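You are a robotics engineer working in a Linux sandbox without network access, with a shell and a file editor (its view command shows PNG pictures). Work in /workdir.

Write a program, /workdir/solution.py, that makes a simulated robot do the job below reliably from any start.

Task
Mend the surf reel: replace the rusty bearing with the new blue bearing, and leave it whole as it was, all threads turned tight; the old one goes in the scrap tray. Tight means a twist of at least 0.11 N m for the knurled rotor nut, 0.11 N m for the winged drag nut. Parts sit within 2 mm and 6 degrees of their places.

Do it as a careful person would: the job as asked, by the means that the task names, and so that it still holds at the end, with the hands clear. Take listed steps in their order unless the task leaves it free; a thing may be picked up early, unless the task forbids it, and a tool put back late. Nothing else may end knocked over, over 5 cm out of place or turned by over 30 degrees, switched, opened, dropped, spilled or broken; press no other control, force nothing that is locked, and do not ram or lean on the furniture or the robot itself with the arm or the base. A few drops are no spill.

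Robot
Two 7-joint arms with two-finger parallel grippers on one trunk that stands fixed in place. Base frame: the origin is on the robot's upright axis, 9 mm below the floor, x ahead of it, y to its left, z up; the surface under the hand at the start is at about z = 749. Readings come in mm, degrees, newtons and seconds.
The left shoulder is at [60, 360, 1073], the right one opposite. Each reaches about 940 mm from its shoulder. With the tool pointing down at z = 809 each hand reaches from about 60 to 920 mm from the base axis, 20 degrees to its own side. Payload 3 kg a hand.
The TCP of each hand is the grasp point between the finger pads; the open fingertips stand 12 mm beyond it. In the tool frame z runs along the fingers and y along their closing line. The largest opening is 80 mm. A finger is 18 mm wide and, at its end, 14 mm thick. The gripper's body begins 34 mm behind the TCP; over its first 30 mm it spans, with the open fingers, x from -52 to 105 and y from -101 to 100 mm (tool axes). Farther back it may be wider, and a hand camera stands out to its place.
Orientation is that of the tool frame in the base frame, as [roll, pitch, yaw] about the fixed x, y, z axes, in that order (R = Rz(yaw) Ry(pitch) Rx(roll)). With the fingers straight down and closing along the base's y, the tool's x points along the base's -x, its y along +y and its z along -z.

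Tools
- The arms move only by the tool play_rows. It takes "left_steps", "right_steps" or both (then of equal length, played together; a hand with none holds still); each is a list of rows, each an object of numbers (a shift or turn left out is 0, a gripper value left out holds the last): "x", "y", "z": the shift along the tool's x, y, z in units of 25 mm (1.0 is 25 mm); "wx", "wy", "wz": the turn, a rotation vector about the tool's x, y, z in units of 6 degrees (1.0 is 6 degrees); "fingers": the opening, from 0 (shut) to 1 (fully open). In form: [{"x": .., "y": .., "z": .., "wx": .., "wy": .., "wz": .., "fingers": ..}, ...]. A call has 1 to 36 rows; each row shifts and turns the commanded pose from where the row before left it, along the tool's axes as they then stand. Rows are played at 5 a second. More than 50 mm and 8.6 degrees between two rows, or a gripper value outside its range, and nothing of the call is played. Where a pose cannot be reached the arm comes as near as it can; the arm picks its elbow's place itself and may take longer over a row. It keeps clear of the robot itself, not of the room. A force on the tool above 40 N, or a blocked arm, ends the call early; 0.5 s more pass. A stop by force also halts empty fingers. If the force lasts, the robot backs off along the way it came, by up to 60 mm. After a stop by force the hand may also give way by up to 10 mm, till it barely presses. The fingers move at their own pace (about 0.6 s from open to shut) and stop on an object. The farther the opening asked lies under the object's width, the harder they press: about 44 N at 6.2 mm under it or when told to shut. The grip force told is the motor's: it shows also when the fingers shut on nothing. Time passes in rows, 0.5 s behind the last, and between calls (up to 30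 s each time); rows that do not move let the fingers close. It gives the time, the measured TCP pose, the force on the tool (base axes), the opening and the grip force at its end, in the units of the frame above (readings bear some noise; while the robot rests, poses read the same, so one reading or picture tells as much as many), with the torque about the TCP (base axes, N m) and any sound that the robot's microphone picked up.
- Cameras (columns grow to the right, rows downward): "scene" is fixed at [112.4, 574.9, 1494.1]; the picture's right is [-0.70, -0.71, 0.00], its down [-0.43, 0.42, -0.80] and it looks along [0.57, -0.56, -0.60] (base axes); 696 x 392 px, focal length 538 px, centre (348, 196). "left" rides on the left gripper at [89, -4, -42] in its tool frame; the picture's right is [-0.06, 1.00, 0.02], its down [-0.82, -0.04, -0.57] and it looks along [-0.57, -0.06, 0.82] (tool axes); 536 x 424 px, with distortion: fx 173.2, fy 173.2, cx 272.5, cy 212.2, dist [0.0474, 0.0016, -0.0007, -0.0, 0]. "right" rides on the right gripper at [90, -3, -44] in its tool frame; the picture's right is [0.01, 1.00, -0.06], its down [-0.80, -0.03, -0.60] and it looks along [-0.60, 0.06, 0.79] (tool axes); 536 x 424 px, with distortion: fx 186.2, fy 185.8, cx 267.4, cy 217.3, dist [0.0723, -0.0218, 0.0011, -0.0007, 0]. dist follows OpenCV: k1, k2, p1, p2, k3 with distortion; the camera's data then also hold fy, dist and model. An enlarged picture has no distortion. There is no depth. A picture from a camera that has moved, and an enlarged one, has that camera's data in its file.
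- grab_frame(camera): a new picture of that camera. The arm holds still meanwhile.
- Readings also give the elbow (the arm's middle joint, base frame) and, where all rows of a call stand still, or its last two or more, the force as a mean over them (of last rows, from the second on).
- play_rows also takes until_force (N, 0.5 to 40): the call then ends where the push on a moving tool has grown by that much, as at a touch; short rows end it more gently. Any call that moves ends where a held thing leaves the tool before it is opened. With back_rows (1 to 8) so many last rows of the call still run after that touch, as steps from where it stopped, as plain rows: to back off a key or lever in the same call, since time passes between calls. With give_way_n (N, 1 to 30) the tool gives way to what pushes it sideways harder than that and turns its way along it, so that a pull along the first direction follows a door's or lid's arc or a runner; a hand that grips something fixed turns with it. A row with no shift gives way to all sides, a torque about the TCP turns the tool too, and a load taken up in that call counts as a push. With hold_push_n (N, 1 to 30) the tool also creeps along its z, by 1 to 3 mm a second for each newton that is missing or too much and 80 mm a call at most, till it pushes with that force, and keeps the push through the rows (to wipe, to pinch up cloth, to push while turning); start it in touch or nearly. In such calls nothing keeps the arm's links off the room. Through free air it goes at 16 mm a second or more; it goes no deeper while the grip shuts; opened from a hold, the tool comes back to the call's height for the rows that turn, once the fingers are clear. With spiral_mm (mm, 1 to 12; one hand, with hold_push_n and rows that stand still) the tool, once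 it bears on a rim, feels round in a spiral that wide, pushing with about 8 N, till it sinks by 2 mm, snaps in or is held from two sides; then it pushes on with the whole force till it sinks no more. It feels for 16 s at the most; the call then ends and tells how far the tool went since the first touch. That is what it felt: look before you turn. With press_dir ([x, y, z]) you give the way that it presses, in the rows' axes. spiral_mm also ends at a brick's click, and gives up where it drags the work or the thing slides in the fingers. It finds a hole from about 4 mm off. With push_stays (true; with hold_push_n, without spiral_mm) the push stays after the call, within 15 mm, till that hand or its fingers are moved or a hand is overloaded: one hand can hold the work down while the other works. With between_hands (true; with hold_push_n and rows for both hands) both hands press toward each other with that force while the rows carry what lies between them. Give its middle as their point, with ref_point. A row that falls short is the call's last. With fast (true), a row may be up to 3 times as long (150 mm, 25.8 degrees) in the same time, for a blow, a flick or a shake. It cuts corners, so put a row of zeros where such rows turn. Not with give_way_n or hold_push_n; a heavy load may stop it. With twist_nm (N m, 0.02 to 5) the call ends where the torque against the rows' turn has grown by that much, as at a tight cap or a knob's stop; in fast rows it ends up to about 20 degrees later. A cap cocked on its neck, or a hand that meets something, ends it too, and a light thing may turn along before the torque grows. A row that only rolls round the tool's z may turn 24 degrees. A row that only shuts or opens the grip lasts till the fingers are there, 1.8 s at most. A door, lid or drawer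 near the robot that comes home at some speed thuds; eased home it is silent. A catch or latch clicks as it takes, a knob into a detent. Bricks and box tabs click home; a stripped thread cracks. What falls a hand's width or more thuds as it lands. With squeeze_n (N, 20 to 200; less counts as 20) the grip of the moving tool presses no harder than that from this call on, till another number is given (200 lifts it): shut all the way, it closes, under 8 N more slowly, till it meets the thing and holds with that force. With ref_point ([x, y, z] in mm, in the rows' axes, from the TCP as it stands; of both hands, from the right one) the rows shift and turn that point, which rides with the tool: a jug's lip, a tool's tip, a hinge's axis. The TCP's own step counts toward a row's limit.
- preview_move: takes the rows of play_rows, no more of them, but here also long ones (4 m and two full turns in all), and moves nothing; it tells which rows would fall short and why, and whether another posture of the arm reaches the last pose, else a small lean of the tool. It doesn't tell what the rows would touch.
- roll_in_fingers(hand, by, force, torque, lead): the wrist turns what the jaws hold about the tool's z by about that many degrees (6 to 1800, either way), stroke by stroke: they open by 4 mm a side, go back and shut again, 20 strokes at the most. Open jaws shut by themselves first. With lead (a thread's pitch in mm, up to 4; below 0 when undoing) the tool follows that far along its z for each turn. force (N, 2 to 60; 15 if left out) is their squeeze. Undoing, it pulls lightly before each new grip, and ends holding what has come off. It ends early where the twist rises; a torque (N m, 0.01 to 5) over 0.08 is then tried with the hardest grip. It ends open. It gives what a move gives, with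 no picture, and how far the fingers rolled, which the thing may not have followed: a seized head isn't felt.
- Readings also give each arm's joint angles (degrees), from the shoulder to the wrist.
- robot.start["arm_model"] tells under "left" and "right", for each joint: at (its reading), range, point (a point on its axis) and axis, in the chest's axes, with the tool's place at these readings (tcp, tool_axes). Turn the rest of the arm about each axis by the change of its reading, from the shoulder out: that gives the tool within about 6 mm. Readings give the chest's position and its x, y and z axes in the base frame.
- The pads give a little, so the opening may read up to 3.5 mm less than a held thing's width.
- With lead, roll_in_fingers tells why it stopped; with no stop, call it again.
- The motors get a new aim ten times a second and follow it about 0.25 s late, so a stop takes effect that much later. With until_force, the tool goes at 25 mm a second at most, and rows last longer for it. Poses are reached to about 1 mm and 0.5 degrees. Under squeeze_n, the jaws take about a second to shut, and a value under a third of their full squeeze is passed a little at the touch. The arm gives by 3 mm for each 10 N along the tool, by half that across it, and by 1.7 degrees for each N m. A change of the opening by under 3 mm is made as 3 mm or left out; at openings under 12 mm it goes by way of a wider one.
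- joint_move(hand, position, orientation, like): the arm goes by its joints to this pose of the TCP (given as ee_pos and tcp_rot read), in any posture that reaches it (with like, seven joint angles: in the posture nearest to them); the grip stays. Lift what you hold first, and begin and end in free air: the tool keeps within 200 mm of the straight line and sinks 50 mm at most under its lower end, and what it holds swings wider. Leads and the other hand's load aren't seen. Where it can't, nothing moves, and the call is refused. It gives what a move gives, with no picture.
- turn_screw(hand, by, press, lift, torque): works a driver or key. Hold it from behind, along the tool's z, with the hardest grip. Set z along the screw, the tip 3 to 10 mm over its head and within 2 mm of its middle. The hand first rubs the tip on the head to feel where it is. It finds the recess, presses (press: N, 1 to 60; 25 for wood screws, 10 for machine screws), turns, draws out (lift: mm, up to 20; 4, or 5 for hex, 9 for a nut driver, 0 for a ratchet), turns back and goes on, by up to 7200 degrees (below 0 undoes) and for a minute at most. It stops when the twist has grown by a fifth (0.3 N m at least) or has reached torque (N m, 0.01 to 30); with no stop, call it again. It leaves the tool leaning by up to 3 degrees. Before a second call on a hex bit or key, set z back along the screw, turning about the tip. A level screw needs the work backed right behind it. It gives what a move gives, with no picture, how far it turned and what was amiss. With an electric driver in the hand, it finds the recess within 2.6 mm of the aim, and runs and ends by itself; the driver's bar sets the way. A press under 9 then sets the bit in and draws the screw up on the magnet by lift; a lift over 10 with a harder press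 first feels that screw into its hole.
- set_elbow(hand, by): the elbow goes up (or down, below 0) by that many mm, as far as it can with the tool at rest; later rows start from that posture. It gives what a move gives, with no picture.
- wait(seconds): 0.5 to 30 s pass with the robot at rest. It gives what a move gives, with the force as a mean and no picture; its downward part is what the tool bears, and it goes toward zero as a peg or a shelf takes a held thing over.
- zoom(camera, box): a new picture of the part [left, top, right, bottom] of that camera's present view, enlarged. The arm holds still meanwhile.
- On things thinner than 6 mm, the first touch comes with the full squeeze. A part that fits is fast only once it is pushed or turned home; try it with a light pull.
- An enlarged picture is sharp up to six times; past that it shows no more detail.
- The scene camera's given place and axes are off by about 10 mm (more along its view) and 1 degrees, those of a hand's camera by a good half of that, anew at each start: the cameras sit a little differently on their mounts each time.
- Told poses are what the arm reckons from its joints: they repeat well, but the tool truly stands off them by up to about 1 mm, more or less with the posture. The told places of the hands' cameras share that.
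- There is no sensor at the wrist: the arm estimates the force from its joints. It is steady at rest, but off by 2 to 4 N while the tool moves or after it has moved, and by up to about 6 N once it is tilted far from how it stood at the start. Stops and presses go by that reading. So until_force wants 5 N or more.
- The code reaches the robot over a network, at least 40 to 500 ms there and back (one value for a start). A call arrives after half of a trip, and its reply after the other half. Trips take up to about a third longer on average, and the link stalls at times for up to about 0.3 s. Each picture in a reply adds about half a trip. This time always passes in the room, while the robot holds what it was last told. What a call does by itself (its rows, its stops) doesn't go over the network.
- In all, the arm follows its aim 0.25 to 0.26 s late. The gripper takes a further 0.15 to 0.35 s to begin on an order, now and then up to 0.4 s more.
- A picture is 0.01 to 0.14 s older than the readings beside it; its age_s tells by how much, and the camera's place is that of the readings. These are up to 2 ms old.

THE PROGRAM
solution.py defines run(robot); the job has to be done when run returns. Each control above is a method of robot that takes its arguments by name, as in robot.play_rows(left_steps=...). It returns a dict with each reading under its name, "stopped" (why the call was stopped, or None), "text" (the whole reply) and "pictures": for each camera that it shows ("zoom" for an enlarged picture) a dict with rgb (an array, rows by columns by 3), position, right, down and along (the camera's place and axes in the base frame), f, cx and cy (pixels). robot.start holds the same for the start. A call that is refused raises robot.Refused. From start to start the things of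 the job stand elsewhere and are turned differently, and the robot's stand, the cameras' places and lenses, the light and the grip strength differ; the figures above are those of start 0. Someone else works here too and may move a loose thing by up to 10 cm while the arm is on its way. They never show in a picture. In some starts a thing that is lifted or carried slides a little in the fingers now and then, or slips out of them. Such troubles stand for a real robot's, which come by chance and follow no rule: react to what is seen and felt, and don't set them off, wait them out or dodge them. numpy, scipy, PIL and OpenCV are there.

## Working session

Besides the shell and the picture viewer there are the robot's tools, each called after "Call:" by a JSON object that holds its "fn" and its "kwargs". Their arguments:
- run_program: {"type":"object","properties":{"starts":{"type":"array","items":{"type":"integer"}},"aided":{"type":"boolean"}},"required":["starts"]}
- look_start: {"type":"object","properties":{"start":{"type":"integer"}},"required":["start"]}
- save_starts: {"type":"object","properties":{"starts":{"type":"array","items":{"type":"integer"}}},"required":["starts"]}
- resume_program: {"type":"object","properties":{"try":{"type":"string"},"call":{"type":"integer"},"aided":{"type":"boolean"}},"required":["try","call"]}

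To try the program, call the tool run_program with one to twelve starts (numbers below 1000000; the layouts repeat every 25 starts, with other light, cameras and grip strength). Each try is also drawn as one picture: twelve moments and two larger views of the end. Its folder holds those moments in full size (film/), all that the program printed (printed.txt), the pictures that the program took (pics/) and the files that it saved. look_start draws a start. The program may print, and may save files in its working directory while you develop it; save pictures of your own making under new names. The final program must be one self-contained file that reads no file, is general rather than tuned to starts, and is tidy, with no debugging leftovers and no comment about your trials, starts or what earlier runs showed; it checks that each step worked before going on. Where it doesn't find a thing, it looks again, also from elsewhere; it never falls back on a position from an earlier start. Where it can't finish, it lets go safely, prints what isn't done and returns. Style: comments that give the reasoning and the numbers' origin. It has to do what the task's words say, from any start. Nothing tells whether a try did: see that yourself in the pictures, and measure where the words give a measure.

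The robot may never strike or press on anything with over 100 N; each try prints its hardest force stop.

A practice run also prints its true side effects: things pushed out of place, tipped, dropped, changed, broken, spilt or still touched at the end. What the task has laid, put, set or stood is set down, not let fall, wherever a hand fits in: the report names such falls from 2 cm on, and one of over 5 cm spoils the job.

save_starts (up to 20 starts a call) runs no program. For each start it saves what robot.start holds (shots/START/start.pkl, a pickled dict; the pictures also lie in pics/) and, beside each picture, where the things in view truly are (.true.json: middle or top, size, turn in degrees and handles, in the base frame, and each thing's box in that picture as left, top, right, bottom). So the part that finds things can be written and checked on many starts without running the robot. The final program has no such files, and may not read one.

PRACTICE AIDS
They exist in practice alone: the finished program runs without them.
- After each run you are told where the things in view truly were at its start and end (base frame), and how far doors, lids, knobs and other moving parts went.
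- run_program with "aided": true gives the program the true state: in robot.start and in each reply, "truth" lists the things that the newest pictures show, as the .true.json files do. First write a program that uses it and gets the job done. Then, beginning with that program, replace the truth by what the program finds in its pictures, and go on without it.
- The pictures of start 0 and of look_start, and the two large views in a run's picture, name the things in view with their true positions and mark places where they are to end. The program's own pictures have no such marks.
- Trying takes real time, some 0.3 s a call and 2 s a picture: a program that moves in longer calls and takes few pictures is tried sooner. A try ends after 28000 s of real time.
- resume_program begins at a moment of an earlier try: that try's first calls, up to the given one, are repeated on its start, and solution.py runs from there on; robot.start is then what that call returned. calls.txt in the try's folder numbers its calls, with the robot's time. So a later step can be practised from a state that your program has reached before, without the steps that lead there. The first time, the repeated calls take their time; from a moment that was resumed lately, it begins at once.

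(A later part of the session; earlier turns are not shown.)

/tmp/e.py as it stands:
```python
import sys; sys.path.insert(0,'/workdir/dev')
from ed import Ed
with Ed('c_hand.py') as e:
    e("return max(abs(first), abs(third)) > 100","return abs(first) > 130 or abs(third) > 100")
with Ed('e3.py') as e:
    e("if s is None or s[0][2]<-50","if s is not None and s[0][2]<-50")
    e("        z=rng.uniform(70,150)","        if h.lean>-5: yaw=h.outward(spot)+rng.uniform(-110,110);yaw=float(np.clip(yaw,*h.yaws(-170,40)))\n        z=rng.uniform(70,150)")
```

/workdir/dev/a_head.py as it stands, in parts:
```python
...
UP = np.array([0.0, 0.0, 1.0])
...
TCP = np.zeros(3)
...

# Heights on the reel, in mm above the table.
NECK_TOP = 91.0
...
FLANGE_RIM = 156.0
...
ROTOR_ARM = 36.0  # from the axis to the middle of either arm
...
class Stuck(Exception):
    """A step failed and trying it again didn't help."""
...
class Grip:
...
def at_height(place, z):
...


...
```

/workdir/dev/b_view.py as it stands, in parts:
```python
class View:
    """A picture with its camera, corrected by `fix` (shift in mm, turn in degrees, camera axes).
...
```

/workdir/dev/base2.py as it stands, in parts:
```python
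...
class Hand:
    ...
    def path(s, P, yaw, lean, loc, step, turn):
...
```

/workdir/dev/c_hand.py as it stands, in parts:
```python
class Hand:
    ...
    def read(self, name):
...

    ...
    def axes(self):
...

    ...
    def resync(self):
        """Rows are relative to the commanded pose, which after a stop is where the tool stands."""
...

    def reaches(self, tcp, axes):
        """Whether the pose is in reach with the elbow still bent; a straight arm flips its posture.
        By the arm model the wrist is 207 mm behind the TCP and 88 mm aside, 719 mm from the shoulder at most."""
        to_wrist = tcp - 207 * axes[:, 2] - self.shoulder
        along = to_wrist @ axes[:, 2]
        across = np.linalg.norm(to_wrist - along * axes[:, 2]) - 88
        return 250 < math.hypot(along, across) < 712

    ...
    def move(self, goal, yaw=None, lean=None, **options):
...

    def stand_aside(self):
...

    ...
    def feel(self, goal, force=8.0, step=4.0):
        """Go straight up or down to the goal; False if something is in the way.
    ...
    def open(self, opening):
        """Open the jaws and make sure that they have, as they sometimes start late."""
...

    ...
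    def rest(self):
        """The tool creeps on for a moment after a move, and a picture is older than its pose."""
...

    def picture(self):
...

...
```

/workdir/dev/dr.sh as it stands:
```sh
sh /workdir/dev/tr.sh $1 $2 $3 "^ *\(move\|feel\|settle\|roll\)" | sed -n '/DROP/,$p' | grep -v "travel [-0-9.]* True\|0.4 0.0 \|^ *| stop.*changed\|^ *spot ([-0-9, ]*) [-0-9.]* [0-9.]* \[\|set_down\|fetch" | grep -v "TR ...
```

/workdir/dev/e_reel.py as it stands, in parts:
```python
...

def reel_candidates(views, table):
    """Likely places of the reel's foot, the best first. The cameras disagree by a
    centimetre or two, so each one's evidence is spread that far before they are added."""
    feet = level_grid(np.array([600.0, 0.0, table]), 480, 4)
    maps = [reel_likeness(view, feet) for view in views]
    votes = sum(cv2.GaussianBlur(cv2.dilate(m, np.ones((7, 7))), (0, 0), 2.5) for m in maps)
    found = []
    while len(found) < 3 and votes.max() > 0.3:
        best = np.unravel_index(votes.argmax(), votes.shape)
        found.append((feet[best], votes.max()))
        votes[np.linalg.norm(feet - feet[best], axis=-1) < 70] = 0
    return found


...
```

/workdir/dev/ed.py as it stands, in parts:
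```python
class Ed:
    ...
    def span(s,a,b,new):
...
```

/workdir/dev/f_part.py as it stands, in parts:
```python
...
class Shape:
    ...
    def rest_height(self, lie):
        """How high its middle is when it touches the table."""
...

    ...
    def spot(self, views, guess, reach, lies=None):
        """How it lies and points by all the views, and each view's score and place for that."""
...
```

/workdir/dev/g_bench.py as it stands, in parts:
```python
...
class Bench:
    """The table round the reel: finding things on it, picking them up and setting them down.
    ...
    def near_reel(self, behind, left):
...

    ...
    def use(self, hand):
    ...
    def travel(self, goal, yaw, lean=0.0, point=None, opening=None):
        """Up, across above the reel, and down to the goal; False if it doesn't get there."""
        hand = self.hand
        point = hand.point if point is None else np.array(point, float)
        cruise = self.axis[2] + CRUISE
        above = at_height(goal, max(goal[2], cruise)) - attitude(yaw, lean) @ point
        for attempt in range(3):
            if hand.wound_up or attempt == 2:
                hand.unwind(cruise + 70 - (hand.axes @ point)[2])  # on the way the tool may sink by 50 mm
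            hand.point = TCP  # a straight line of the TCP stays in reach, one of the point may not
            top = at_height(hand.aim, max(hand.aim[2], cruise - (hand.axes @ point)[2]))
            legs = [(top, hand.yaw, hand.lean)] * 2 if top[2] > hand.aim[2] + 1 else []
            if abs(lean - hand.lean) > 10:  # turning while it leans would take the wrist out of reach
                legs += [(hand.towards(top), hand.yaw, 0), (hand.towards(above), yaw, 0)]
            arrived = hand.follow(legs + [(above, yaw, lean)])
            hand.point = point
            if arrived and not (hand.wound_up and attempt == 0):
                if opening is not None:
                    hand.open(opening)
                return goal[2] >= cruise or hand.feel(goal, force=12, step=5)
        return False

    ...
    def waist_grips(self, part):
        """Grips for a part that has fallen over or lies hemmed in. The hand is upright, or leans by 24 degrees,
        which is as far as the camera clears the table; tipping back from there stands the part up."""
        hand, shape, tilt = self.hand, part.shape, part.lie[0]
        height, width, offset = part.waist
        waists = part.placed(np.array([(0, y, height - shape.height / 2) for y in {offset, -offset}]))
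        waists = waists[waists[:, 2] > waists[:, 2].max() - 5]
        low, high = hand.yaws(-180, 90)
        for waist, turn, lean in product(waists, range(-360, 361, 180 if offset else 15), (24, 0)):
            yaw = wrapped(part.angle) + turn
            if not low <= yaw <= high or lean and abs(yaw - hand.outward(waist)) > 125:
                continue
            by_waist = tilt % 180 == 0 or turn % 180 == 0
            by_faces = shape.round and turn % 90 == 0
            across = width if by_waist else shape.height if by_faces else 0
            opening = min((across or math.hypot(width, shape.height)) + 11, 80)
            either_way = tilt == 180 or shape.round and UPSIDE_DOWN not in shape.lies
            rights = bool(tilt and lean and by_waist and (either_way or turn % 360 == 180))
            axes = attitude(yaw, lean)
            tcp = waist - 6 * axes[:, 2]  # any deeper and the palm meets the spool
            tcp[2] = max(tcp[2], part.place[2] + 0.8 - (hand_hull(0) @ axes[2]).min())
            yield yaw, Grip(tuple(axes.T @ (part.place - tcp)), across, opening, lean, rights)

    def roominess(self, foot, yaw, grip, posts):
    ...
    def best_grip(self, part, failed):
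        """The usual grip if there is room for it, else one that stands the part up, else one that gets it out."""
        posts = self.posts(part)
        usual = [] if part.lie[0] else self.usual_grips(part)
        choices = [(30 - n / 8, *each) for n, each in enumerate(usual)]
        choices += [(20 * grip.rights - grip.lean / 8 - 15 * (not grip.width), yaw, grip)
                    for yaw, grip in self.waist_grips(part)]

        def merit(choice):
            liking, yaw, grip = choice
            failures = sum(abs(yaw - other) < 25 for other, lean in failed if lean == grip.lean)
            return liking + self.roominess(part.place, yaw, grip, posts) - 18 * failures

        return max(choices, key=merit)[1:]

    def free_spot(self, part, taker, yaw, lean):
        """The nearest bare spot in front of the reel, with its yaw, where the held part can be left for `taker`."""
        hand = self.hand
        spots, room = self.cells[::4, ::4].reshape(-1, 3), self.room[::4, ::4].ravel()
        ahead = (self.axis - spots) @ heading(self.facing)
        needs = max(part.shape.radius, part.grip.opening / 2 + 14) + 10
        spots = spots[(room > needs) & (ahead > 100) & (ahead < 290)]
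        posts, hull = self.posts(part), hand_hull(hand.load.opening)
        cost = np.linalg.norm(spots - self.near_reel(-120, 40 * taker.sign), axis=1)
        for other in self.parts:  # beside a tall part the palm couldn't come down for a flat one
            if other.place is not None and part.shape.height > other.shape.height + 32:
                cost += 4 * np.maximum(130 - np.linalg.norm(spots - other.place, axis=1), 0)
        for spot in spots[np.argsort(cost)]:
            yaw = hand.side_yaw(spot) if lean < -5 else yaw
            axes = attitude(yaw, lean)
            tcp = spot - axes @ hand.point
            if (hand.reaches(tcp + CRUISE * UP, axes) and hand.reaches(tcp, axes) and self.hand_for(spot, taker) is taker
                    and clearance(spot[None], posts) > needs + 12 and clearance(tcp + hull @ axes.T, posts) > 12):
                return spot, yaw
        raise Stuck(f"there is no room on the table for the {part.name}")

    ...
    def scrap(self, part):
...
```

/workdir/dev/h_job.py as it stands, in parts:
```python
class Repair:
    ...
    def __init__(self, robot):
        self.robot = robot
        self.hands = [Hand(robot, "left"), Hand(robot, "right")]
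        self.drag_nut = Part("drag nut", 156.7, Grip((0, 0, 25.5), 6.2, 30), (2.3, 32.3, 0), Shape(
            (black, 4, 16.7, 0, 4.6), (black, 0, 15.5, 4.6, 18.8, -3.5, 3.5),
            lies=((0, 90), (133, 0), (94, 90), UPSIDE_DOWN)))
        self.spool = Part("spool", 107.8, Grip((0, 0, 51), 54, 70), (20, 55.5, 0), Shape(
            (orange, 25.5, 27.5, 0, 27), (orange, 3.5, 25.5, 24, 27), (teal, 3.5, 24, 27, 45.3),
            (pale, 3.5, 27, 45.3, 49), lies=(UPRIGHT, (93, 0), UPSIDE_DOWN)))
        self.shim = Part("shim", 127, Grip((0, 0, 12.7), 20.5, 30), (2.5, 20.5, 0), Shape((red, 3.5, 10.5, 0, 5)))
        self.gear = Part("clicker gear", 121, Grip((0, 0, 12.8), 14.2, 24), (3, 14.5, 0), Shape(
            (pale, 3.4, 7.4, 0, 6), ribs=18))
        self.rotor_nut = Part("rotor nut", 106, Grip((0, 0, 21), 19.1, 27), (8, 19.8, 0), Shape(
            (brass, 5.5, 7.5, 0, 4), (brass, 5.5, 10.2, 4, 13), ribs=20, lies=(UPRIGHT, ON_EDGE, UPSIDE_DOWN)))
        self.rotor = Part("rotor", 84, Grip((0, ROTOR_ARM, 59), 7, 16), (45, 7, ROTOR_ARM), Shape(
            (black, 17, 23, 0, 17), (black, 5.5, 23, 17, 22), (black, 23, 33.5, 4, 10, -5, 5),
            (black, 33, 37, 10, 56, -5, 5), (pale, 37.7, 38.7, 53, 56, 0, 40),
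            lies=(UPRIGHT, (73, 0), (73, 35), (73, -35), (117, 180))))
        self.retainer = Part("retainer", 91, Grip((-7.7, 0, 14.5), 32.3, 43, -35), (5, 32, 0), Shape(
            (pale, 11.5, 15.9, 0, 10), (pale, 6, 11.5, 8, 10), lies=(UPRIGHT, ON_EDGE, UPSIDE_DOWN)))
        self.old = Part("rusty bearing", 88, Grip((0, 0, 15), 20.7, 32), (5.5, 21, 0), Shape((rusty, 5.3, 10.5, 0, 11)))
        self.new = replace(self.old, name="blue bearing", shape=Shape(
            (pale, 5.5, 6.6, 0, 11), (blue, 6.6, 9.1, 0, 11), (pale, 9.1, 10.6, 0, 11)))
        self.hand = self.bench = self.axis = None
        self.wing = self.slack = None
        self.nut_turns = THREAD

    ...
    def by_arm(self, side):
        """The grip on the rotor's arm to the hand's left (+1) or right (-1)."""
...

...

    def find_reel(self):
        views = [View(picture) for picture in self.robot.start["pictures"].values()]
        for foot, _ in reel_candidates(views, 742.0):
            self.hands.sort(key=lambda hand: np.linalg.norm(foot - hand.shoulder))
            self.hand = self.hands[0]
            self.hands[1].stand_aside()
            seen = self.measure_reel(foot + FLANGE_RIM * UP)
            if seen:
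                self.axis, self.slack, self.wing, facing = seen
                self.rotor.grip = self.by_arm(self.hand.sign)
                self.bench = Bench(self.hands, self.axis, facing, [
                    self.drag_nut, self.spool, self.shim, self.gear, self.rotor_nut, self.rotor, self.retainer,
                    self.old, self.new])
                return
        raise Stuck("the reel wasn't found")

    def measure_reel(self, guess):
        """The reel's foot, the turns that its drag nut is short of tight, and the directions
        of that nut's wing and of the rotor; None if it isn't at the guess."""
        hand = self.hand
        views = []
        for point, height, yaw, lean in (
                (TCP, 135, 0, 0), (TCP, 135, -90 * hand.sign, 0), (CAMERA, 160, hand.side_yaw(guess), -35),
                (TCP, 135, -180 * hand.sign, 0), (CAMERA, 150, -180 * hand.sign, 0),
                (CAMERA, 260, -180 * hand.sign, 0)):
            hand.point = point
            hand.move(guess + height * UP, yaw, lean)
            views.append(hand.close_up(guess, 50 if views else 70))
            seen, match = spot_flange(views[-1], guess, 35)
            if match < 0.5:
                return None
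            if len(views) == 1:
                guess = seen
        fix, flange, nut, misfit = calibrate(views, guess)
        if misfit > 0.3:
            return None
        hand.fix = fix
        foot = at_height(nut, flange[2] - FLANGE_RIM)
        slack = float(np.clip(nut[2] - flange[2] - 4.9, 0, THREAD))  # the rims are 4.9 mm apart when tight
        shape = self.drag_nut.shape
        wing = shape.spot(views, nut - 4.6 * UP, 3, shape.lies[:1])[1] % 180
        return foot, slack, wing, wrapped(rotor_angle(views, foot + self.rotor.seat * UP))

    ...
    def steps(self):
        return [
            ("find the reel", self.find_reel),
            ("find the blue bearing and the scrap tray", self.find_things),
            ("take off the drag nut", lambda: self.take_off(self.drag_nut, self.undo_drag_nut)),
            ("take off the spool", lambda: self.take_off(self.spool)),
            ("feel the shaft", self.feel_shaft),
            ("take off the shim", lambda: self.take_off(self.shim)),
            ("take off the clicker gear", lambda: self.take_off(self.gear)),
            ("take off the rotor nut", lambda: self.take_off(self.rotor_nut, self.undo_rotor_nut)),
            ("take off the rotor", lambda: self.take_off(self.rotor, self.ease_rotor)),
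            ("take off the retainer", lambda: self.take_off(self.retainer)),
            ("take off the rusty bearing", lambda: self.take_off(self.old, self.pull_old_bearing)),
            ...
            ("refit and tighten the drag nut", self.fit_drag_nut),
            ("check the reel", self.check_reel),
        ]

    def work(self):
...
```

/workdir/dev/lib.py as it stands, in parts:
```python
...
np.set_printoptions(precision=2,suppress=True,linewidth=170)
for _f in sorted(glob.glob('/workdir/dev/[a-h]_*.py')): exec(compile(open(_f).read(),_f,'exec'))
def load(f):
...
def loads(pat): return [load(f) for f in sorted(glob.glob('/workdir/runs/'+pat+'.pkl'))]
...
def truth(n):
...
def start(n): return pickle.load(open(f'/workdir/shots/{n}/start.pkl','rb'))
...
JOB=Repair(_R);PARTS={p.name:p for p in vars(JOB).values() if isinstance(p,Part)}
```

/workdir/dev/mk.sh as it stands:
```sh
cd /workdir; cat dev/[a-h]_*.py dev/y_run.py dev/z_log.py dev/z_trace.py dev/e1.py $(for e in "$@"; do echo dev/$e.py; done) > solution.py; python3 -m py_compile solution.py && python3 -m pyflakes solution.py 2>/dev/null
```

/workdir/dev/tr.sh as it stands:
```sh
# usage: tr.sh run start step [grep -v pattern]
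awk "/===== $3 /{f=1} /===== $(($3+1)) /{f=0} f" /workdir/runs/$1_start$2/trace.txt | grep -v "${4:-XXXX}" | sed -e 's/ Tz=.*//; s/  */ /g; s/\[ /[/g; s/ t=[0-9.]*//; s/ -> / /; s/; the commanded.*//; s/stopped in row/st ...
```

```bash
cd /workdir && grep -n "^ *|" runs/067_start136/trace.txt | cut -c1-260 | head -12; n=$(grep -n "out of reach" runs/067_start136/trace.txt | head -1 | cut -d: -f1); sed -n "$((n-3)),$((n+45))p" runs/067_start136/trace.txt | grep -v "TRUTH\|spot\|  move" | sed 's/ w=.* j=/ j=/; s/  */ /g; s/ t=[0-9.]*//' | cut -c1-170
python3 - <<'E'
import re,glob,numpy as np
for f in sorted(glob.glob('/workdir/runs/06[057]_*/trace.txt')):
    N=[np.array(m.split(),float) for m in re.findall(r'settle.*nud=\[(.*?)\]',open(f).read())]
    N=np.abs(N);print(f[14:27],len(N),np.percentile(N,90,axis=0).round(1),(N.max(1)>1.95).sum())
E
```

```text
139:      | left hand out of reach, approached as far as the arm can: row 32 (row 32: joint 6 at its end (1 is at the shoulder); short by 5.0 mm and 0.0 degrees)
 feel -> True #133 l at=[-119.7 10.2 12.4] y=0 l=0 j=[18. 0. 42. 31.] err=[-0.1 0.5 -0. ] nud=[-0.3 -0.2 0.1]
 fetch drag nut -> None #133 l at=[-119.7 10.2 12.4] y=0 l=0 j=[18. 0. 42. 31.] err=[-0.1 0.5 -0. ] nud=[-0.3 -0.2 0.1]
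 | left hand out of reach, approached as far as the arm can: row 32 (row 32: joint 6 at its end (1 is at the shoulder); short by 5.0 mm and 0.0 degrees)
 feel -> True #137 l at=[-178.5 -20.8 86.1] y=-22 l=43 j=[-2. 24. 29. 1.] err=[ 1.5 -0.8 5.5] nud=[0. 0. 0.]
 travel 0.0 -> True #140 l at=[-176.7 -22.4 355.1] y=0 l=0 j=[-9. 31. 7. 22.] err=[ 3.3 -2.5 5.1] nud=[0. 0. 0.]
DROP drag nut ([-31, -79, 8], 0)
 travel 0 -> True #143 l at=[-117.7 8.4 195.2] y=0 l=0 j=[-9. 26. 23. 15.] err=[ 1.9 -1.4 5.2] nud=[0. 0. 0.]
 roll -180 -> True #146 l at=[-117.7 7.9 195.4] y=-180 l=0 j=[ 19. 1. 24. -156.] err=[ 2. -1.9 5.4] nud=[0. 0. 0.]
 sight drag nut -> 0.0 #148 l at=[-117.2 8. 194.5] y=-180 l=0 j=[ 19. 1. 24. -156.] err=[ 2.5 -1.8 4.5] nud=[0. 0. 0.]
 travel 0.0 -> True #149 l at=[-135.8 -13.6 355. ] y=0 l=0 j=[ 2. 19. 13. 21.] err=[ 3.8 -2.7 5. ] nud=[0. 0. 0.]
 travel 0 -> True #152 l at=[-35. -82. 194.5] y=0 l=0 j=[-1. 23. 44. 22.] err=[ 2.4 -0.6 4.5] nud=[0. 0. 0.]
 roll -180 -> True #155 l at=[-35.8 -83. 192.9] y=-180 l=0 j=[ 28. 4. 48. -147.] err=[ 1.6 -1.5 2.9] nud=[0. 0. 0.]
 sight drag nut -> 0.71 #157 l at=[-35.5 -82.8 193.1] y=-180 l=0 j=[ 28. 4. 48. -147.] err=[ 1.9 -1.3 3.1] nud=[0. 0. 0.]
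 travel 0.0 -> True #158 l at=[-135.6 -13.8 354.9] y=0 l=0 j=[ 7. 14. 13. 21.] err=[ 4. -2.8 4.9] nud=[0. 0. 0.]
 feel -> True #163 l at=[-29.5 -79.5 26.6] y=68 l=24 j=[-12. 35. 62. 106.] err=[ 0.7 -0.6 3.6] nud=[0. 0. 0.]
 travel 68.0 24 43.3 -> True #163 l at=[-29.5 -79.5 26.6] y=68 l=24 j=[-12. 35. 62. 106.] err=[ 0.7 -0.6 3.6] nud=[0. 0. 0.]
 settle 0.6 -> None #169 l at=[-29.4 -78.4 24.7] y=68 l=24 j=[-12. 35. 62. 106.] err=[0.8 0.5 1.7] nud=[-0.5 0.3 -2. ]
 feel -> True #170 l at=[-30.5 -78.7 1.6] y=68 l=24 j=[-12. 35. 65. 106.] err=[-0.3 0.3 1.6] nud=[-0.5 0.3 -2. ]
 settle 0.6 -> None #176 l at=[-29.9 -78.6 1.4] y=68 l=24 j=[-12. 35. 65. 106.] err=[0.3 0.4 1.4] nud=[-0.3 0.2 -2. ]
 grip 32.3 200 -> True #177 l at=[-29.8 -79. 2.5] y=68 l=24 j=[-12. 35. 65. 106.] err=[ 0.4 -0. 2.5] nud=[-0.3 0.2 -2. ]
 pick drag nut 68.0 -> True #177 l at=[-29.9 -79.1 -0. ] y=68 l=24 j=[-12. 35. 65. 106.] err=[ 0.4 -0. 2.5] nud=[-0.3 0.2 -2. ]
 feel -> True #178 l at=[-30.2 -78.8 11. ] y=68 l=24 j=[-12. 35. 63. 106.] err=[0. 0.3 1.5] nud=[-0.3 0.2 -2. ]
 feel -> True #180 l at=[-140.3 -80.4 15. ] y=-45 l=24 j=[ 16. 8. 42. -17.] err=[-0.3 -0.3 2.9] nud=[-0.3 0.2 -2. ]
 travel -45.0 24 -> True #180 l at=[-140.3 -80.4 15. ] y=-45 l=24 j=[ 16. 8. 42. -17.] err=[-0.3 -0.3 2.9] nud=[-0.3 0.2 -2. ]
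060_start50/t 79 [0.6 0.7 0.7] 1
060_start53/t 74 [0.9 0.7 0.7] 0
060_start55/t 69 [0.7 0.6 0.5] 0
060_start56/t 70 [0.5 0.7 0.6] 0
060_start58/t 74 [0.7 0.7 0.8] 0
060_start59/t 72 [0.6 0.6 0.5] 0
065_start101/ 78 [0.9 0.8 0.8] 0
065_start102/ 72 [1.2 1.1 1. ] 3
065_start104/ 83 [1.  0.5 2. ] 10
065_start107/ 70 [0.5 0.6 0.5] 0
065_start108/ 75 [1.  0.9 0.8] 2
065_start110/ 71 [1.2 0.8 0.5] 0
067_start125/ 91 [1.3 1.8 1.3] 10
067_start130/ 73 [2.  0.9 1. ] 18
067_start133/ 87 [0.8 1.1 0.9] 1
067_start136/ 52 [1.6 1.  2. ] 38
```

```bash
cd /workdir && grep  "^ *|\|=====\|settle" runs/065_start104/trace.txt | sed 's/ w=.* err=/ err=/; s/  */ /g; s/ t=[0-9.]*//; s/settle.* at=//' | cut -c1-250 | awk '/===== 18/{f=1} f' | head -30; echo; grep  "^ *|\|=====\|settle\|unwind" runs/067_start130/trace.txt | sed 's/ w=.* err=/ err=/; s/  */ /g; s/ t=[0-9.]*//; s/settle.* at=//' | cut -c1-120 | awk '/===== 7/{f=1} f' | head -40
```

```text
===== 18 refit the shim
 [-121.3 -50.9 9.4] y=45 l=0 err=[-0.3 -0.5 0.1] nud=[-0.2 -0. -0.2]
 [-121.3 -50.7 -0.1] y=45 l=0 err=[-0.3 -0.3 -0.1] nud=[-0.2 -0. -0.2]
 [ 0.1 0.2 169.1] y=-83 l=0 err=[0.1 0.2 0.1] nud=[-0.2 -0. -0.2]
===== 19 refit the spool
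 [-159.7 99.3 15.2] y=0 l=0 err=[-0.2 -0.1 0.2] nud=[-0.2 -0. -0.2]
 [-159.2 99.3 0.5] y=0 l=0 err=[ 0.4 -0. 0.5] nud=[-0.1 0.2 -0.2]
 | heard: thud
 | stopped in row 8 (left hand): the held thing left the tool; the commanded pose is now the measured one
 [ 0.5 0. 123.2] y=7 l=0 err=[0.5 0. 0.4] nud=[0.5 0.5 0.5]
 [ 0.1 0.2 108. ] y=7 l=0 err=[0.1 0.2 0.2] nud=[0.5 0.5 0.5]
 [-224.1 11.3 34.7] y=-135 l=24 err=[0.1 0.3 0.6] nud=[0.5 0.5 0.5]
 [-224.4 11.5 0.3] y=-135 l=24 err=[-0.2 0.5 0.3] nud=[0.5 0.5 0.5]
 [-161.9 134. 42.4] y=-110 l=24 err=[ 0.2 0.4 -0.2] nud=[0.5 0.5 0.5]
 [-162. 133.8 0.6] y=-110 l=24 err=[0.2 0.1 0.6] nud=[0.5 0.5 0.5]
 [-211.2 28.5 15.4] y=0 l=0 err=[-0.2 -0.2 0.4] nud=[0.5 0.5 0.5]
 [-210.8 28.9 0.6] y=0 l=0 err=[0.2 0.2 0.6] nud=[0.5 0.5 0.5]
 [ 0.3 0.2 169.2] y=7 l=0 err=[0.3 0.2 0.2] nud=[0.5 0.5 0.5]
 | stopped in row 14 (left hand): the force on the tool changed by as much as was asked; the commanded pose now lies on the row's line, as far along as the tool got
===== 20 refit and tighten the drag nut
 [-121.8 19.5 10.5] y=0 l=0 err=[-0.2 0.1 0.2] nud=[0. 0. 0.]
 [-121.5 20. 0.2] y=0 l=0 err=[0.1 0.6 0.2] nud=[-0.1 -0.5 -0.4]
 [ 0.2 -0.2 168.5] y=0 l=0 err=[ 0.2 -0.2 -0.5] nud=[ 0.2 -0.1 -0.3]
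 | stopped in row 6 (left hand): the force on the tool changed by as much as was asked; the commanded pose now lies on the row's line, as far along as the tool got
 | stopped in row 5 (left hand): the force on the tool changed by as much as was asked; the commanded pose now lies on the row's line, as far along as the tool got
 [ 0.3 0.4 163.1] y=0 l=0 err=[0.3 0.4 0.9] nud=[-0.6 0.3 -1.3]
 [ 0.5 -0. 162.4] y=0 l=0 err=[ 0.5 -0.1 0.7] nud=[-0.6 0.3 -1.3]
 [ -0.4 -0.2 161.2] y=0 l=0 err=[-0.3 -0.2 0. ] nud=[-1. 0.1 -2. ]
 [ -0.3 -0.1 160.5] y=0 l=0 err=[-0.3 -0.1 -0.2] nud=[-1. 0.1 -2. ]
 [ 0.2 0.1 160.2] y=0 l=0 err=[0.2 0.1 0. ] nud=[-1. 0.1 -2. ]

===== 7 take off the rotor nut
 [ -0.2 0.1 145.1] y=-90 l=25 err=[-0.2 0.1 0.1] nud=[-0.8 -0.4 0.5]
 [ -0.3 -0.2 119.9] y=-90 l=0 err=[-0.3 -0.1 -0.5] nud=[-0.8 -0.4 0.5]
 [ -0.4 -0.4 111.5] y=-90 l=0 err=[-0.4 -0.3 0.1] nud=[-0.8 -0.4 0.5]
 [-229.8 80.2 9.6] y=-15 l=0 err=[-0. -0.3 0.6] nud=[-0.3 -0.3 -0.2]
 [-229.9 80. 0.1] y=-15 l=0 err=[-0.2 -0.5 0.1] nud=[-0.5 -0.7 -0.1]
 | heard: thud
 [-243.9 30.9 24.5] y=-66 l=24 err=[-0.1 -0.3 0.4] nud=[-0.5 -0.7 -0.1]
 [-243.7 31.3 0.5] y=-66 l=24 err=[0.2 0.1 0.5] nud=[-0.3 -0.4 -0.1]
 unwind 1007.9 -> None #416 l at=[-65.4 215.8 422.4] y=0 l=-0 err=[0. 0. 0.] nud=[0. 0. 0.]
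 [-261.8 73.9 23.6] y=35 l=24 err=[ 0.4 0.2 -0.5] nud=[-0.4 -0.1 0.4]
 [-262.3 73.8 0.1] y=35 l=24 err=[-0.1 0.1 0.1] nud=[-0.4 -0.1 0.4]
 [-245.7 3.8 17.2] y=-60 l=24 err=[ 0. 0.5 -0. ] nud=[-0.5 0.1 0.6]
 [-245.3 3.1 0.7] y=-60 l=24 err=[ 0.4 -0.3 0.7] nud=[-0.5 0.1 0.6]
 [-253. 50.8 9.3] y=-15 l=0 err=[-0.2 0.3 0.3] nud=[-0.1 -0.1 0.2]
 [-252.6 51. -0.3] y=-15 l=0 err=[ 0.1 0.5 -0.3] nud=[-0.1 -0.1 0.2]
 | stopped in row 7 (left hand): the force on the tool changed by as much as was asked; the commanded pose now lies on t
 | stopped in row 2 (left hand): the force on the tool changed by as much as was asked; the commanded pose now lies on t
 [-230.1 80.6 8.7] y=-15 l=0 err=[-0.5 0.2 -0.3] nud=[0. 0. 0.]
 [-230.1 80.5 -0.1] y=-15 l=0 err=[-0.5 0.1 -0.1] nud=[0. 0. 0.]
 | heard: thud
 unwind 1007.5 -> None #514 l at=[-65.2 215.7 422.3] y=0 l=0 err=[0. 0. 0.] nud=[0. 0. 0.]
 [-131.7 171.4 8.9] y=0 l=0 err=[-0.4 -0.4 -0.1] nud=[ 0.3 -0.5 0. ]
 [-131.6 171.9 0.2] y=0 l=0 err=[-0.3 0.1 0.2] nud=[ 0.2 -0.5 -0.2]
 | stopped in row 7 (left hand): the force on the tool changed by as much as was asked; the commanded pose now lies on t
 | stopped in row 3 (left hand): the force on the tool changed by as much as was asked; the commanded pose now lies on t
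 [-230.3 80.4 8.9] y=-15 l=0 err=[-0.4 -0. -0.1] nud=[0. 0. 0.]
 [-230. 80.4 0.2] y=-15 l=0 err=[-0.1 -0. 0.2] nud=[0. 0. 0.]
 [-175.4 -158.4 17.1] y=-60 l=24 err=[-0.3 -0.1 -0.2] nud=[-1. -0.4 -0.6]
 [-175.5 -158.8 -0. ] y=-60 l=24 err=[-0.4 -0.5 -0.1] nud=[-1. -0.4 -0.6]
 unwind 1007.5 -> None #611 l at=[-65.5 215.6 422.3] y=0 l=0 err=[0. 0. 0.] nud=[0. 0. 0.]
 [-239.2 12.7 9.4] y=-30 l=0 err=[-0.2 0. 0.4] nud=[0. 0. 0.]
 [-239.1 12.9 0.2] y=-30 l=0 err=[-0.1 0.2 0.2] nud=[0. 0. 0.]
 | stopped in row 7 (left hand): the force on the tool changed by as much as was asked; the commanded pose now lies on t
 | stopped in row 2 (left hand): the force on the tool changed by as much as was asked; the commanded pose now lies on t
===== 8 take off the rotor
 [ 0.2 0.4 97.7] y=1 l=0 err=[ 0.2 0.3 -0.3] nud=[-0.8 -0.1 1. ]
 [-0.1 0.3 83.7] y=1 l=0 err=[-0.1 0.2 -0.3] nud=[-0.8 -0.1 1. ]
 [-127.9 -141. 14. ] y=-3 l=0 err=[ 0.5 -0.1 -0. ] nud=[-0.3 -0. 1.3]
 [-128.8 -140.8 0.3] y=-3 l=0 err=[-0.4 0.1 0.3] nud=[-0.8 0.1 1. ]
```

```bash
cd /workdir && sh dev/dr.sh 067 125 9 | grep -v "sight\|^ *travel\|grip\|stand_up" | head -36; echo; sh dev/dr.sh 067 133 2 | grep -v "sight\|^ *travel\|stand_up" | head -30
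```

```text
DROP retainer ([-130, 336, 16], 90)
 spot (180, 0) 0.0 0.03 0.03 [-169.3 -202.5] [-168.3 -200.9]
 unwind 1020.7 None l at=[-88.7 230.1 396.7] y=0 l=0 w=39.9
 spot (90, 0) 90.0 0.24 0.34 [-115.8 -206.5] [-110.3 -206.5]
 spot (90, 0) 267.0 0.3 0.25 [-122.7 -169.6] [-134. -168.7]
 spot (90, 0) 261.0 0.28 0.13 [-103.1 -149.4] [-91.1 -150.3]
 spot (90, 0) 91.0 0.18 0.23 [-112.3 -208.3] [-124.4 -207.3]
 spot (90, 0) 84.0 0.2 0.3 [-133.7 -165.1] [-122. -150.6]
 spot (90, 0) 264.0 0.34 0.21 [-124.1 -172.7] [-100.1 -148. ]
 spot (90, 0) 270.0 0.36 0.43 [-316.2 -388.6] [-304.2 -389.4]
 spot (90, 0) 91.0 0.39 0.32 [-331. -317.6] [-353. -296.6]
 spot (90, 0) 90.0 0.4 0.45 [-215.2 -406. ] [-202.2 -407. ]
 spot (90, 0) 270.0 0.27 0.21 [-354.1 -239.2] [-340.1 -253. ]
 spot (90, 0) 84.0 0.18 0.37 [-122.4 -147.7] [-120.6 -173.1]
 spot (90, 0) 85.0 0.21 0.31 [-116.2 -155.1] [-102.1 -153.9]
 unwind 1020.7 None r at=[-56. -211. 412.3] y=0 l=0 w=80.2
 spot (90, 0) 92.0 0.32 0.29 [-310.5 -481.2] [-318.4 -483.2]
 spot (90, 0) 89.0 0.42 0.41 [-215. -406.5] [-202. -407.5]
 spot (90, 0) 273.0 0.38 0.41 [-313.4 -390.9] [-314.9 -389.5]
 spot (90, 0) 90.0 0.36 0.03 [-357.6 -72.8] [-331.5 -56.1]
 spot (180, 0) 0.0 0.34 0.37 [-145.7 -19.7] [-146.6 -19.8]
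 spot (90, 0) 274.0 0.13 0.32 [-169.2 -481.1] [-199.3 -473.5]
 spot (180, 0) 0.0 0.38 0.33 [-146.9 -19.9] [-145.8 -19.4]
 spot (90, 0) 271.0 0.32 0.39 [-30.3 -48.4] [-22.2 -49.1]
 spot (90, 0) 91.0 0.38 0.33 [-21.2 46.2] [-18.6 47.2]
 spot (90, 0) 87.0 0.28 0.32 [76.8 43.6] [82.7 51. ]
 spot (90, 0) 273.0 0.28 0.33 [101.9 -45.6] [69.6 -7.9]
 spot (90, 0) 91.0 0.34 0.42 [-253.4 -403.6] [-215.8 -406.1]
 spot (90, 0) 270.0 0.45 0.37 [-280.9 -401.2] [-298.9 -390.9]
 spot (90, 0) 91.0 0.36 0.39 [-334.2 -289.1] [-362.5 -275.5]
 spot (90, 0) 91.0 0.34 0.43 [-253.4 -410.5] [-216.2 -407.4]
 spot (90, 0) 90.0 0.42 0.41 [-215.6 -407.4] [-202.5 -408. ]
 spot (90, 0) 178.0 0.24 0.29 [-254.7 -521.2] [-245.4 -484.4]
 spot (90, 0) 270.0 0.3 0.28 [-282.1 -485. ] [-304.4 -484.1]
 spot (180, 0) 0.0 0.38 0.36 [-147.1 -19.9] [-145.5 -19.7]
 spot (90, 0) 93.0 0.15 0.39 [-345.9 18.5] [-358.2 -14.1]

DROP drag nut ([-84, -17, 16], 94)
 spot (0, 90) 138.0 0.0 0.0 [-89.7 9.4] [-93.4 11.3]
 spot (94, 90) 348.0 0.65 0.69 [-85.3 -16.8] [-85.1 -16.9]
 grip 32.3 200 True l at=[-85. -17.1 -0. ] y=-12 l=24 w=32.8
 pick drag nut -12.0 True l at=[-85.2 -17.1 0. ] y=-12 l=24 w=32.8
 lower drag nut -45.0 24 True l at=[-119.8 39.4 -1.1] y=-45 l=24 w=43.8
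 TRUTH None winged drag nut [-84.4 -16.7 15.8] [-119.4 39.3 15.8] -45.0 94
 spot (94, 90) 316.0 0.78 0.68 [-119.8 39.7] [-119.4 39.2]
 grip 32.3 200 True l at=[-119.7 39.5 -0.2] y=-44 l=0 w=32.8
 pick drag nut -44.0 True l at=[-119.6 39.5 0. ] y=-44 l=0 w=32.8
 lower drag nut 90.0 0 True l at=[-180.5 40. -1.2] y=90 l=0 w=43.8
 TRUTH None winged drag nut [-119.4 39.3 15.8] [-180.4 41.3 15.8] 89.0 94
 spot (94, 90) 90.0 0.75 0.66 [-181. 40.7] [-180.9 40.7]
 grip 32.3 200 True l at=[-181. 40.9 -1.2] y=-90 l=24 w=32.8
 pick drag nut -90.0 True l at=[-181. 40.7 -0. ] y=-90 l=24 w=32.8
 lower drag nut -141.8 -54 True l at=[-120.1 10.2 -1.1] y=-142 l=-54 w=43.8
 TRUTH None winged drag nut [-180.4 41.3 15.8] [-128.4 -1.7 8.8] -119.0 0
 spot (0, 90) 240.0 0.7 0.72 [-127.6 -1.6] [-128.7 -1.6]
 grip 32.3 200 True l at=[-127.7 -1.7 -0.3] y=-30 l=0 w=32.1
 pick drag nut -30.0 True l at=[-128.1 -1.5 0. ] y=-30 l=0 w=32.1
 lower drag nut -45.0 0 True l at=[-119.5 69.5 -1.1] y=-45 l=0 w=43.3
 TRUTH None winged drag nut [-128.4 -1.7 8.8] [-119.4 69.3 8.8] -134.0 0
 spot (0, 90) 228.0 0.7 0.71 [-120.4 69.4] [-119.3 69.5]
 grip 32.3 200 True l at=[-119.6 69.2 -0.4] y=-162 l=0 w=32.6
 pick drag nut -162.0 True l at=[-119.8 69.2 0. ] y=-162 l=0 w=32.6
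 lower drag nut -45.0 0 True l at=[-140.1 -0.2 -1. ] y=-45 l=0 w=43.6
 TRUTH None winged drag nut [-119.4 69.3 8.8] [-139.4 0.3 8.8] -17.0 0
 spot (0, 90) 343.0 0.83 0.73 [-140.4 0.2] [-139.5 -0.2]
 grip 6.2 200 True l at=[-139.4 -0.3 -0.2] y=-17 l=0 w=5.7
 pick drag nut -17.0 True l at=[-140. -0.2 -0. ] y=-17 l=0 w=5.7
```

```bash
cd /workdir && grep -n -B7 -A3 "left the tool" runs/067_start133/trace.txt | grep -v "TRUTH\|settle\|thud" | sed 's/ g=.*//; s/  */ /g; s/ t=[0-9.]*//' | cut -c1-150
```

```text
885- grip 19.8 200 -> True #834 l at=[-232.1 109.9 -0.1] y=47 l=24 w=19.4
886- pick rotor nut 47.0 -> True #834 l at=[-231.7 110.4 -0. ] y=47 l=24 w=19.4
887- move 47.0 24 -> True #835 l at=[-231. 110.3 11.7] y=47 l=24 w=19.4
888- feel -> True #835 l at=[-231. 110.3 11.7] y=47 l=24 w=19.4
889- move -> True #836 l at=[-230.5 110.7 189.5] y=47 l=24 w=19.4
891: | stopped in row 36 (left hand): the held thing left the tool; the commanded pose is now the measured one
893- travel -180 -> True #838 l at=[-231.5 110.4 190. ] y=-180 l=0 w=0.0
--
1232- move -> True #1107 l at=[-129.9 189.1 -0.2] y=-1 l=0 w=16.3
1234- grip 7 200 -> True #1108 l at=[-129.8 190.2 -0. ] y=-1 l=0 w=7.3
1235- pick rotor -1.0 -> True #1108 l at=[-129.8 190.2 -0. ] y=-1 l=0 w=7.3
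1236- move -1.0 0.0 -> True #1109 l at=[-129.3 190.1 11.4] y=-1 l=0 w=7.3
1237- feel -> True #1109 l at=[-129.3 190.1 11.4] y=-1 l=0 w=7.3
1238- fetch rotor -> None #1109 l at=[-129.3 190.1 11.4] y=-1 l=0 w=7.3
1239: | stopped in row 5 (left hand): the held thing left the tool; the commanded pose is now the measured one
1242-===== 9 take off the retainer
--
1322- grip 32 200 -> True #1199 l at=[-170.1 -110.4 0.7] y=24 l=24 w=32.1
1323- pick retainer 24.0 -> True #1199 l at=[-170. -110.4 0. ] y=24 l=24 w=32.1
1324- move 24.0 24 -> True #1200 l at=[-170.1 -110.6 11.6] y=24 l=24 w=32.1
1325- feel -> True #1200 l at=[-170.1 -110.6 11.6] y=24 l=24 w=32.1
1326- move -> True #1201 l at=[-168.8 -110.9 189. ] y=24 l=24 w=32.1
1328: | stopped in row 15 (left hand): the held thing left the tool; the commanded pose is now the measured one
1330- travel 0 -> True #1203 l at=[-170.3 -110.3 189.7] y=0 l=0 w=0.0
```

```bash
cd /workdir && python3 - <<'E'
import sys;sys.path.insert(0,'/workdir/dev'); from ed import Ed
with Ed('c_hand.py') as e:
    e('''    def reaches(self, tcp, axes):''','''    def drop_drift(self):
        """In free air the tool stands where it was sent. If it doesn't, the reckoning of that has gone astray."""
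        if np.linalg.norm(self.tcp - self.sent_tcp) > 1.8:
            self.rest()
            self.resync()

    def reaches(self, tcp, axes):''')
with Ed('g_bench.py') as e:
    e('''                return goal[2] >= cruise or hand.feel(goal, force=12, step=5)
''','''                if goal[2] < cruise and not hand.feel(goal, force=12, step=5):
                    return False
                hand.drop_drift()
                return True
''')
    e('''            yield yaw, Grip(tuple(axes.T @ (part.place - tcp)), across, opening, lean, rights)
''','''            liking = 20 * rights - lean / 8 - 15 * (not across)
            yield liking, yaw, Grip(tuple(axes.T @ (part.place - tcp)), 0, opening, lean, rights)
''')
    e('''        choices = [(30 - n / 8, *each) for n, each in enumerate(usual)]
        choices += [(20 * grip.rights - grip.lean / 8 - 15 * (not grip.width), yaw, grip)
                    for yaw, grip in self.waist_grips(part)]
''','''        choices = [(30 - n / 8, *each) for n, each in enumerate(usual)] + list(self.waist_grips(part))
''')
    e("cost = np.linalg.norm(spots - self.near_reel(-120, 40 * taker.sign), axis=1)","cost = np.linalg.norm((spots - self.near_reel(-120, 40 * taker.sign)) * (2, 1, 0), axis=1)  # shun the edge")
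with Ed('h_job.py') as e:
    e("(73, -35), (117, 180))","(73, -35), (90, 90), (90, -90), (117, 180))")
    e("(45, 7, ROTOR_ARM)","(45, 9, ROTOR_ARM)")
    e.span("    def find_reel(self):","    def measure_reel",'''    def reel_guesses(self):
        """Likely places by the first pictures; after those, by each hand's camera from over its side of the table."""
        pictures = self.robot.start["pictures"]
        yield from reel_candidates([View(picture) for picture in pictures.values()])
        for hand, aside in product(tuple(self.hands), (0, 250)):
            self.lead_with(hand)
            hand.move(np.array([480.0, hand.sign * aside, 1150.0]), 0.0, 0.0)
            yield from reel_candidates([hand.picture(), View(pictures["scene"])])

    def lead_with(self, hand):
        self.hand, hand.point = hand, TCP
        self.hands.sort(key=lambda each: each is not hand)
        self.hands[1].stand_aside()

    def find_reel(self):
        for foot in self.reel_guesses():
            self.lead_with(min(self.hands, key=lambda hand: np.linalg.norm(foot - hand.shoulder)))
            seen = self.measure_reel(foot + FLANGE_RIM * UP)
            if seen:
                self.axis, self.slack, self.wing, facing = seen
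                self.rotor.grip = self.by_arm(self.hand.sign)
                self.bench = Bench(self.hands, self.axis, facing, [
                    self.drag_nut, self.spool, self.shim, self.gear, self.rotor_nut, self.rotor, self.retainer,
                    self.old, self.new])
                return self.bench.use(self.hand)
        raise Stuck("the reel wasn't found")

''')
    e('''            ("check the reel", self.check_reel),
''','''            ("check the reel", self.check_reel),
            ("check the scrap tray", lambda: self.bench.scrap(self.old)),
''')
with Ed('e_reel.py') as e:
    e("def reel_candidates(views, table):","def reel_candidates(views):")
    e("np.array([600.0, 0.0, table])","np.array([600.0, 0.0, TABLE])")
    e("found.append((feet[best], votes.max()))","found.append(feet[best])")
with Ed('a_head.py') as e:
    e("# Heights on the reel, in mm","TABLE = 745.0  # roughly, as the task gives it; only the first look goes by this\n\n# Heights on the reel, in mm")
E
cat > /tmp/a.py <<'E'
exec(open('/workdir/dev/lib.py').read())
F=[d for d in loads('067_start125/v*08-*') if d['kind']=='zoom' and 'surf reel rotor' in d['tr'] and d['tr']['surf reel rotor']['tilt']==90 and np.linalg.norm(d['target'][:2]-d['tr']['surf reel rotor']['centre'][:2])<40]
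for d in F: d['view'].white=np.median(F[0]['view'].rgb,(0,1));print(d['file'],d['yaw'],d['target'])
for lie in [(90,90),(90,-90),(90,70),(90,-70),(90,110),(90,-110),(90,125),(90,-125)]:
    print(JOB.rotor.shape.spot([d['view'] for d in F[:2]],at_height(F[0]['target'],748.8),28,[lie]))
for n in sorted(map(int,os.listdir('/workdir/shots'))):
    t=truth(n).get('surf reel spool');c=reel_candidates([View(p) for p in start(n)['pictures'].values()])
    print(n,t and (c[0][:2]-t['centre'][:2]).round(),len(c),end='; ')
E
python3 /tmp/a.py
```

```text
/workdir/runs/067_start125/v111_08-rotor.pkl 0 [491.76 -99.06 776.7 ]
/workdir/runs/067_start125/v112_08-rotor.pkl -180.0 [491.76 -99.06 776.7 ]
/workdir/runs/067_start125/v116_08-rotor.pkl 45 [439.26 -71.56 776.7 ]
/workdir/runs/067_start125/v117_08-rotor.pkl -135.0 [439.26 -71.56 776.7 ]
((90, 90), 90.0, array([0.07, 0.2 ]), array([[483.51, -86.39, 748.8 ],
       [485.19, -87.07, 748.8 ]]))
((90, -90), 90.0, array([0.04, 0.16]), array([[482.13, -86.05, 748.8 ],
       [485.14, -87.84, 748.8 ]]))
((90, 70), 87.0, array([0.03, 0.14]), array([[466.33, -85.42, 748.8 ],
       [486.27, -86.76, 748.8 ]]))
((90, -70), 83.0, array([0.08, 0.08]), array([[462.39, -86.37, 748.8 ],
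       [470.03, -85.01, 748.8 ]]))
((90, 110), 87.0, array([0.1 , 0.11]), array([[463.56, -86.72, 748.8 ],
       [468.8 , -86.47, 748.8 ]]))
((90, -110), 99.0, array([0.06, 0.12]), array([[461.49, -88.53, 748.8 ],
       [485.65, -87.13, 748.8 ]]))
((90, 125), 87.0, array([0.25, 0.15]), array([[471.91, -86.88, 748.8 ],
       [495.02, -86.67, 748.8 ]]))
((90, -125), 91.0, array([0.07, 0.14]), array([[466.87, -86.3 , 748.8 ],
       [478.04, -87.61, 748.8 ]]))
0 [ 1. -8.] 1; 1 [-5.  0.] 1; 2 [-14.   9.] 1; 3 [ 0. -3.] 1; 4 [-6. 10.] 1; 5 [-3. -2.] 1; 6 [ -2. -12.] 1; 7 [-17.   4.] 1; 8 [-4.  3.] 1; 9 [ 2. 11.] 1; 10 [-6. -3.] 1; 11 [-10.   6.] 1; 25 [-11.   0.] 1; 26 [-5. -8.] 1; 27 [ -2. -12.] 1; 28 [-12.  -7.] 1; 29 [-18. -10.] 1; 30 [ 1. -3.] 1; 31 [-6.  0.] 1; 32 [-9.  4.] 1; 33 [-4.  3.] 1; 34 [-6. 15.] 1; 35 [-6.  1.] 1; 36 [-10.  -6.] 1; 50 [9. 4.] 1; 51 [-1.  0.] 1; 52 [-6.  4.] 1; 53 [-4.  5.] 1; 54 [-18.  -2.] 1; 55 [ 1. -3.] 1; 56 [-6. -4.] 1; 57 [ -5. -12.] 1; 
```

```bash
cd /workdir && sed -i 's/^for lie in .*/for lie in [(90,180),(90,165),(90,-165),(90,145),(90,-145)]:/; /^for n in sorted/,$d' /tmp/a.py && python3 /tmp/a.py | tail -10; cat > /tmp/b.py <<'E'
exec(open('/workdir/dev/lib.py').read())
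for s in range(90,181,10): print(s,round(JOB.rotor.shape.rest_height((90,s)),1),end='; ')
E
python3 /tmp/b.py
```

```text
((90, 180), 82.0, array([0.35, 0.16]), array([[478.32, -87.41, 748.8 ],
       [476.42, -86.71, 748.8 ]]))
((90, 165), 85.0, array([0.45, 0.26]), array([[475.65, -87.08, 748.8 ],
       [474.57, -86.58, 748.8 ]]))
((90, -165), 86.0, array([0.28, 0.16]), array([[475.33, -86.82, 748.8 ],
       [473.55, -86.61, 748.8 ]]))
((90, 145), 84.0, array([0.44, 0.38]), array([[474.42, -87.18, 748.8 ],
       [478.95, -87.2 , 748.8 ]]))
((90, -145), 86.0, array([0.2 , 0.21]), array([[466.65, -86.49, 748.8 ],
       [473.6 , -86.73, 748.8 ]]))
90 38.7; 100 38.1; 110 36.4; 120 33.8; 130 30.9; 140 27.1; 150 22.9; 160 22.9; 170 22.9; 180 22.7; 
```

```bash
cd /workdir && sed -i 's/^for lie in .*/for lie in [(90,150),(90,154)]:/' /tmp/a.py && python3 /tmp/a.py | tail -4; sed -i 's/(90, 90), (90, -90), (117, 180)/(90, 152), (90, -152), (117, 180)/' dev/h_job.py; sh dev/mk.sh
```

```text
((90, 150), 84.0, array([0.46, 0.46]), array([[474.84, -86.99, 748.8 ],
       [476.55, -86.91, 748.8 ]]))
((90, 154), 85.0, array([0.48, 0.46]), array([[474.96, -86.9 , 748.8 ],
       [475.97, -86.81, 748.8 ]]))
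```

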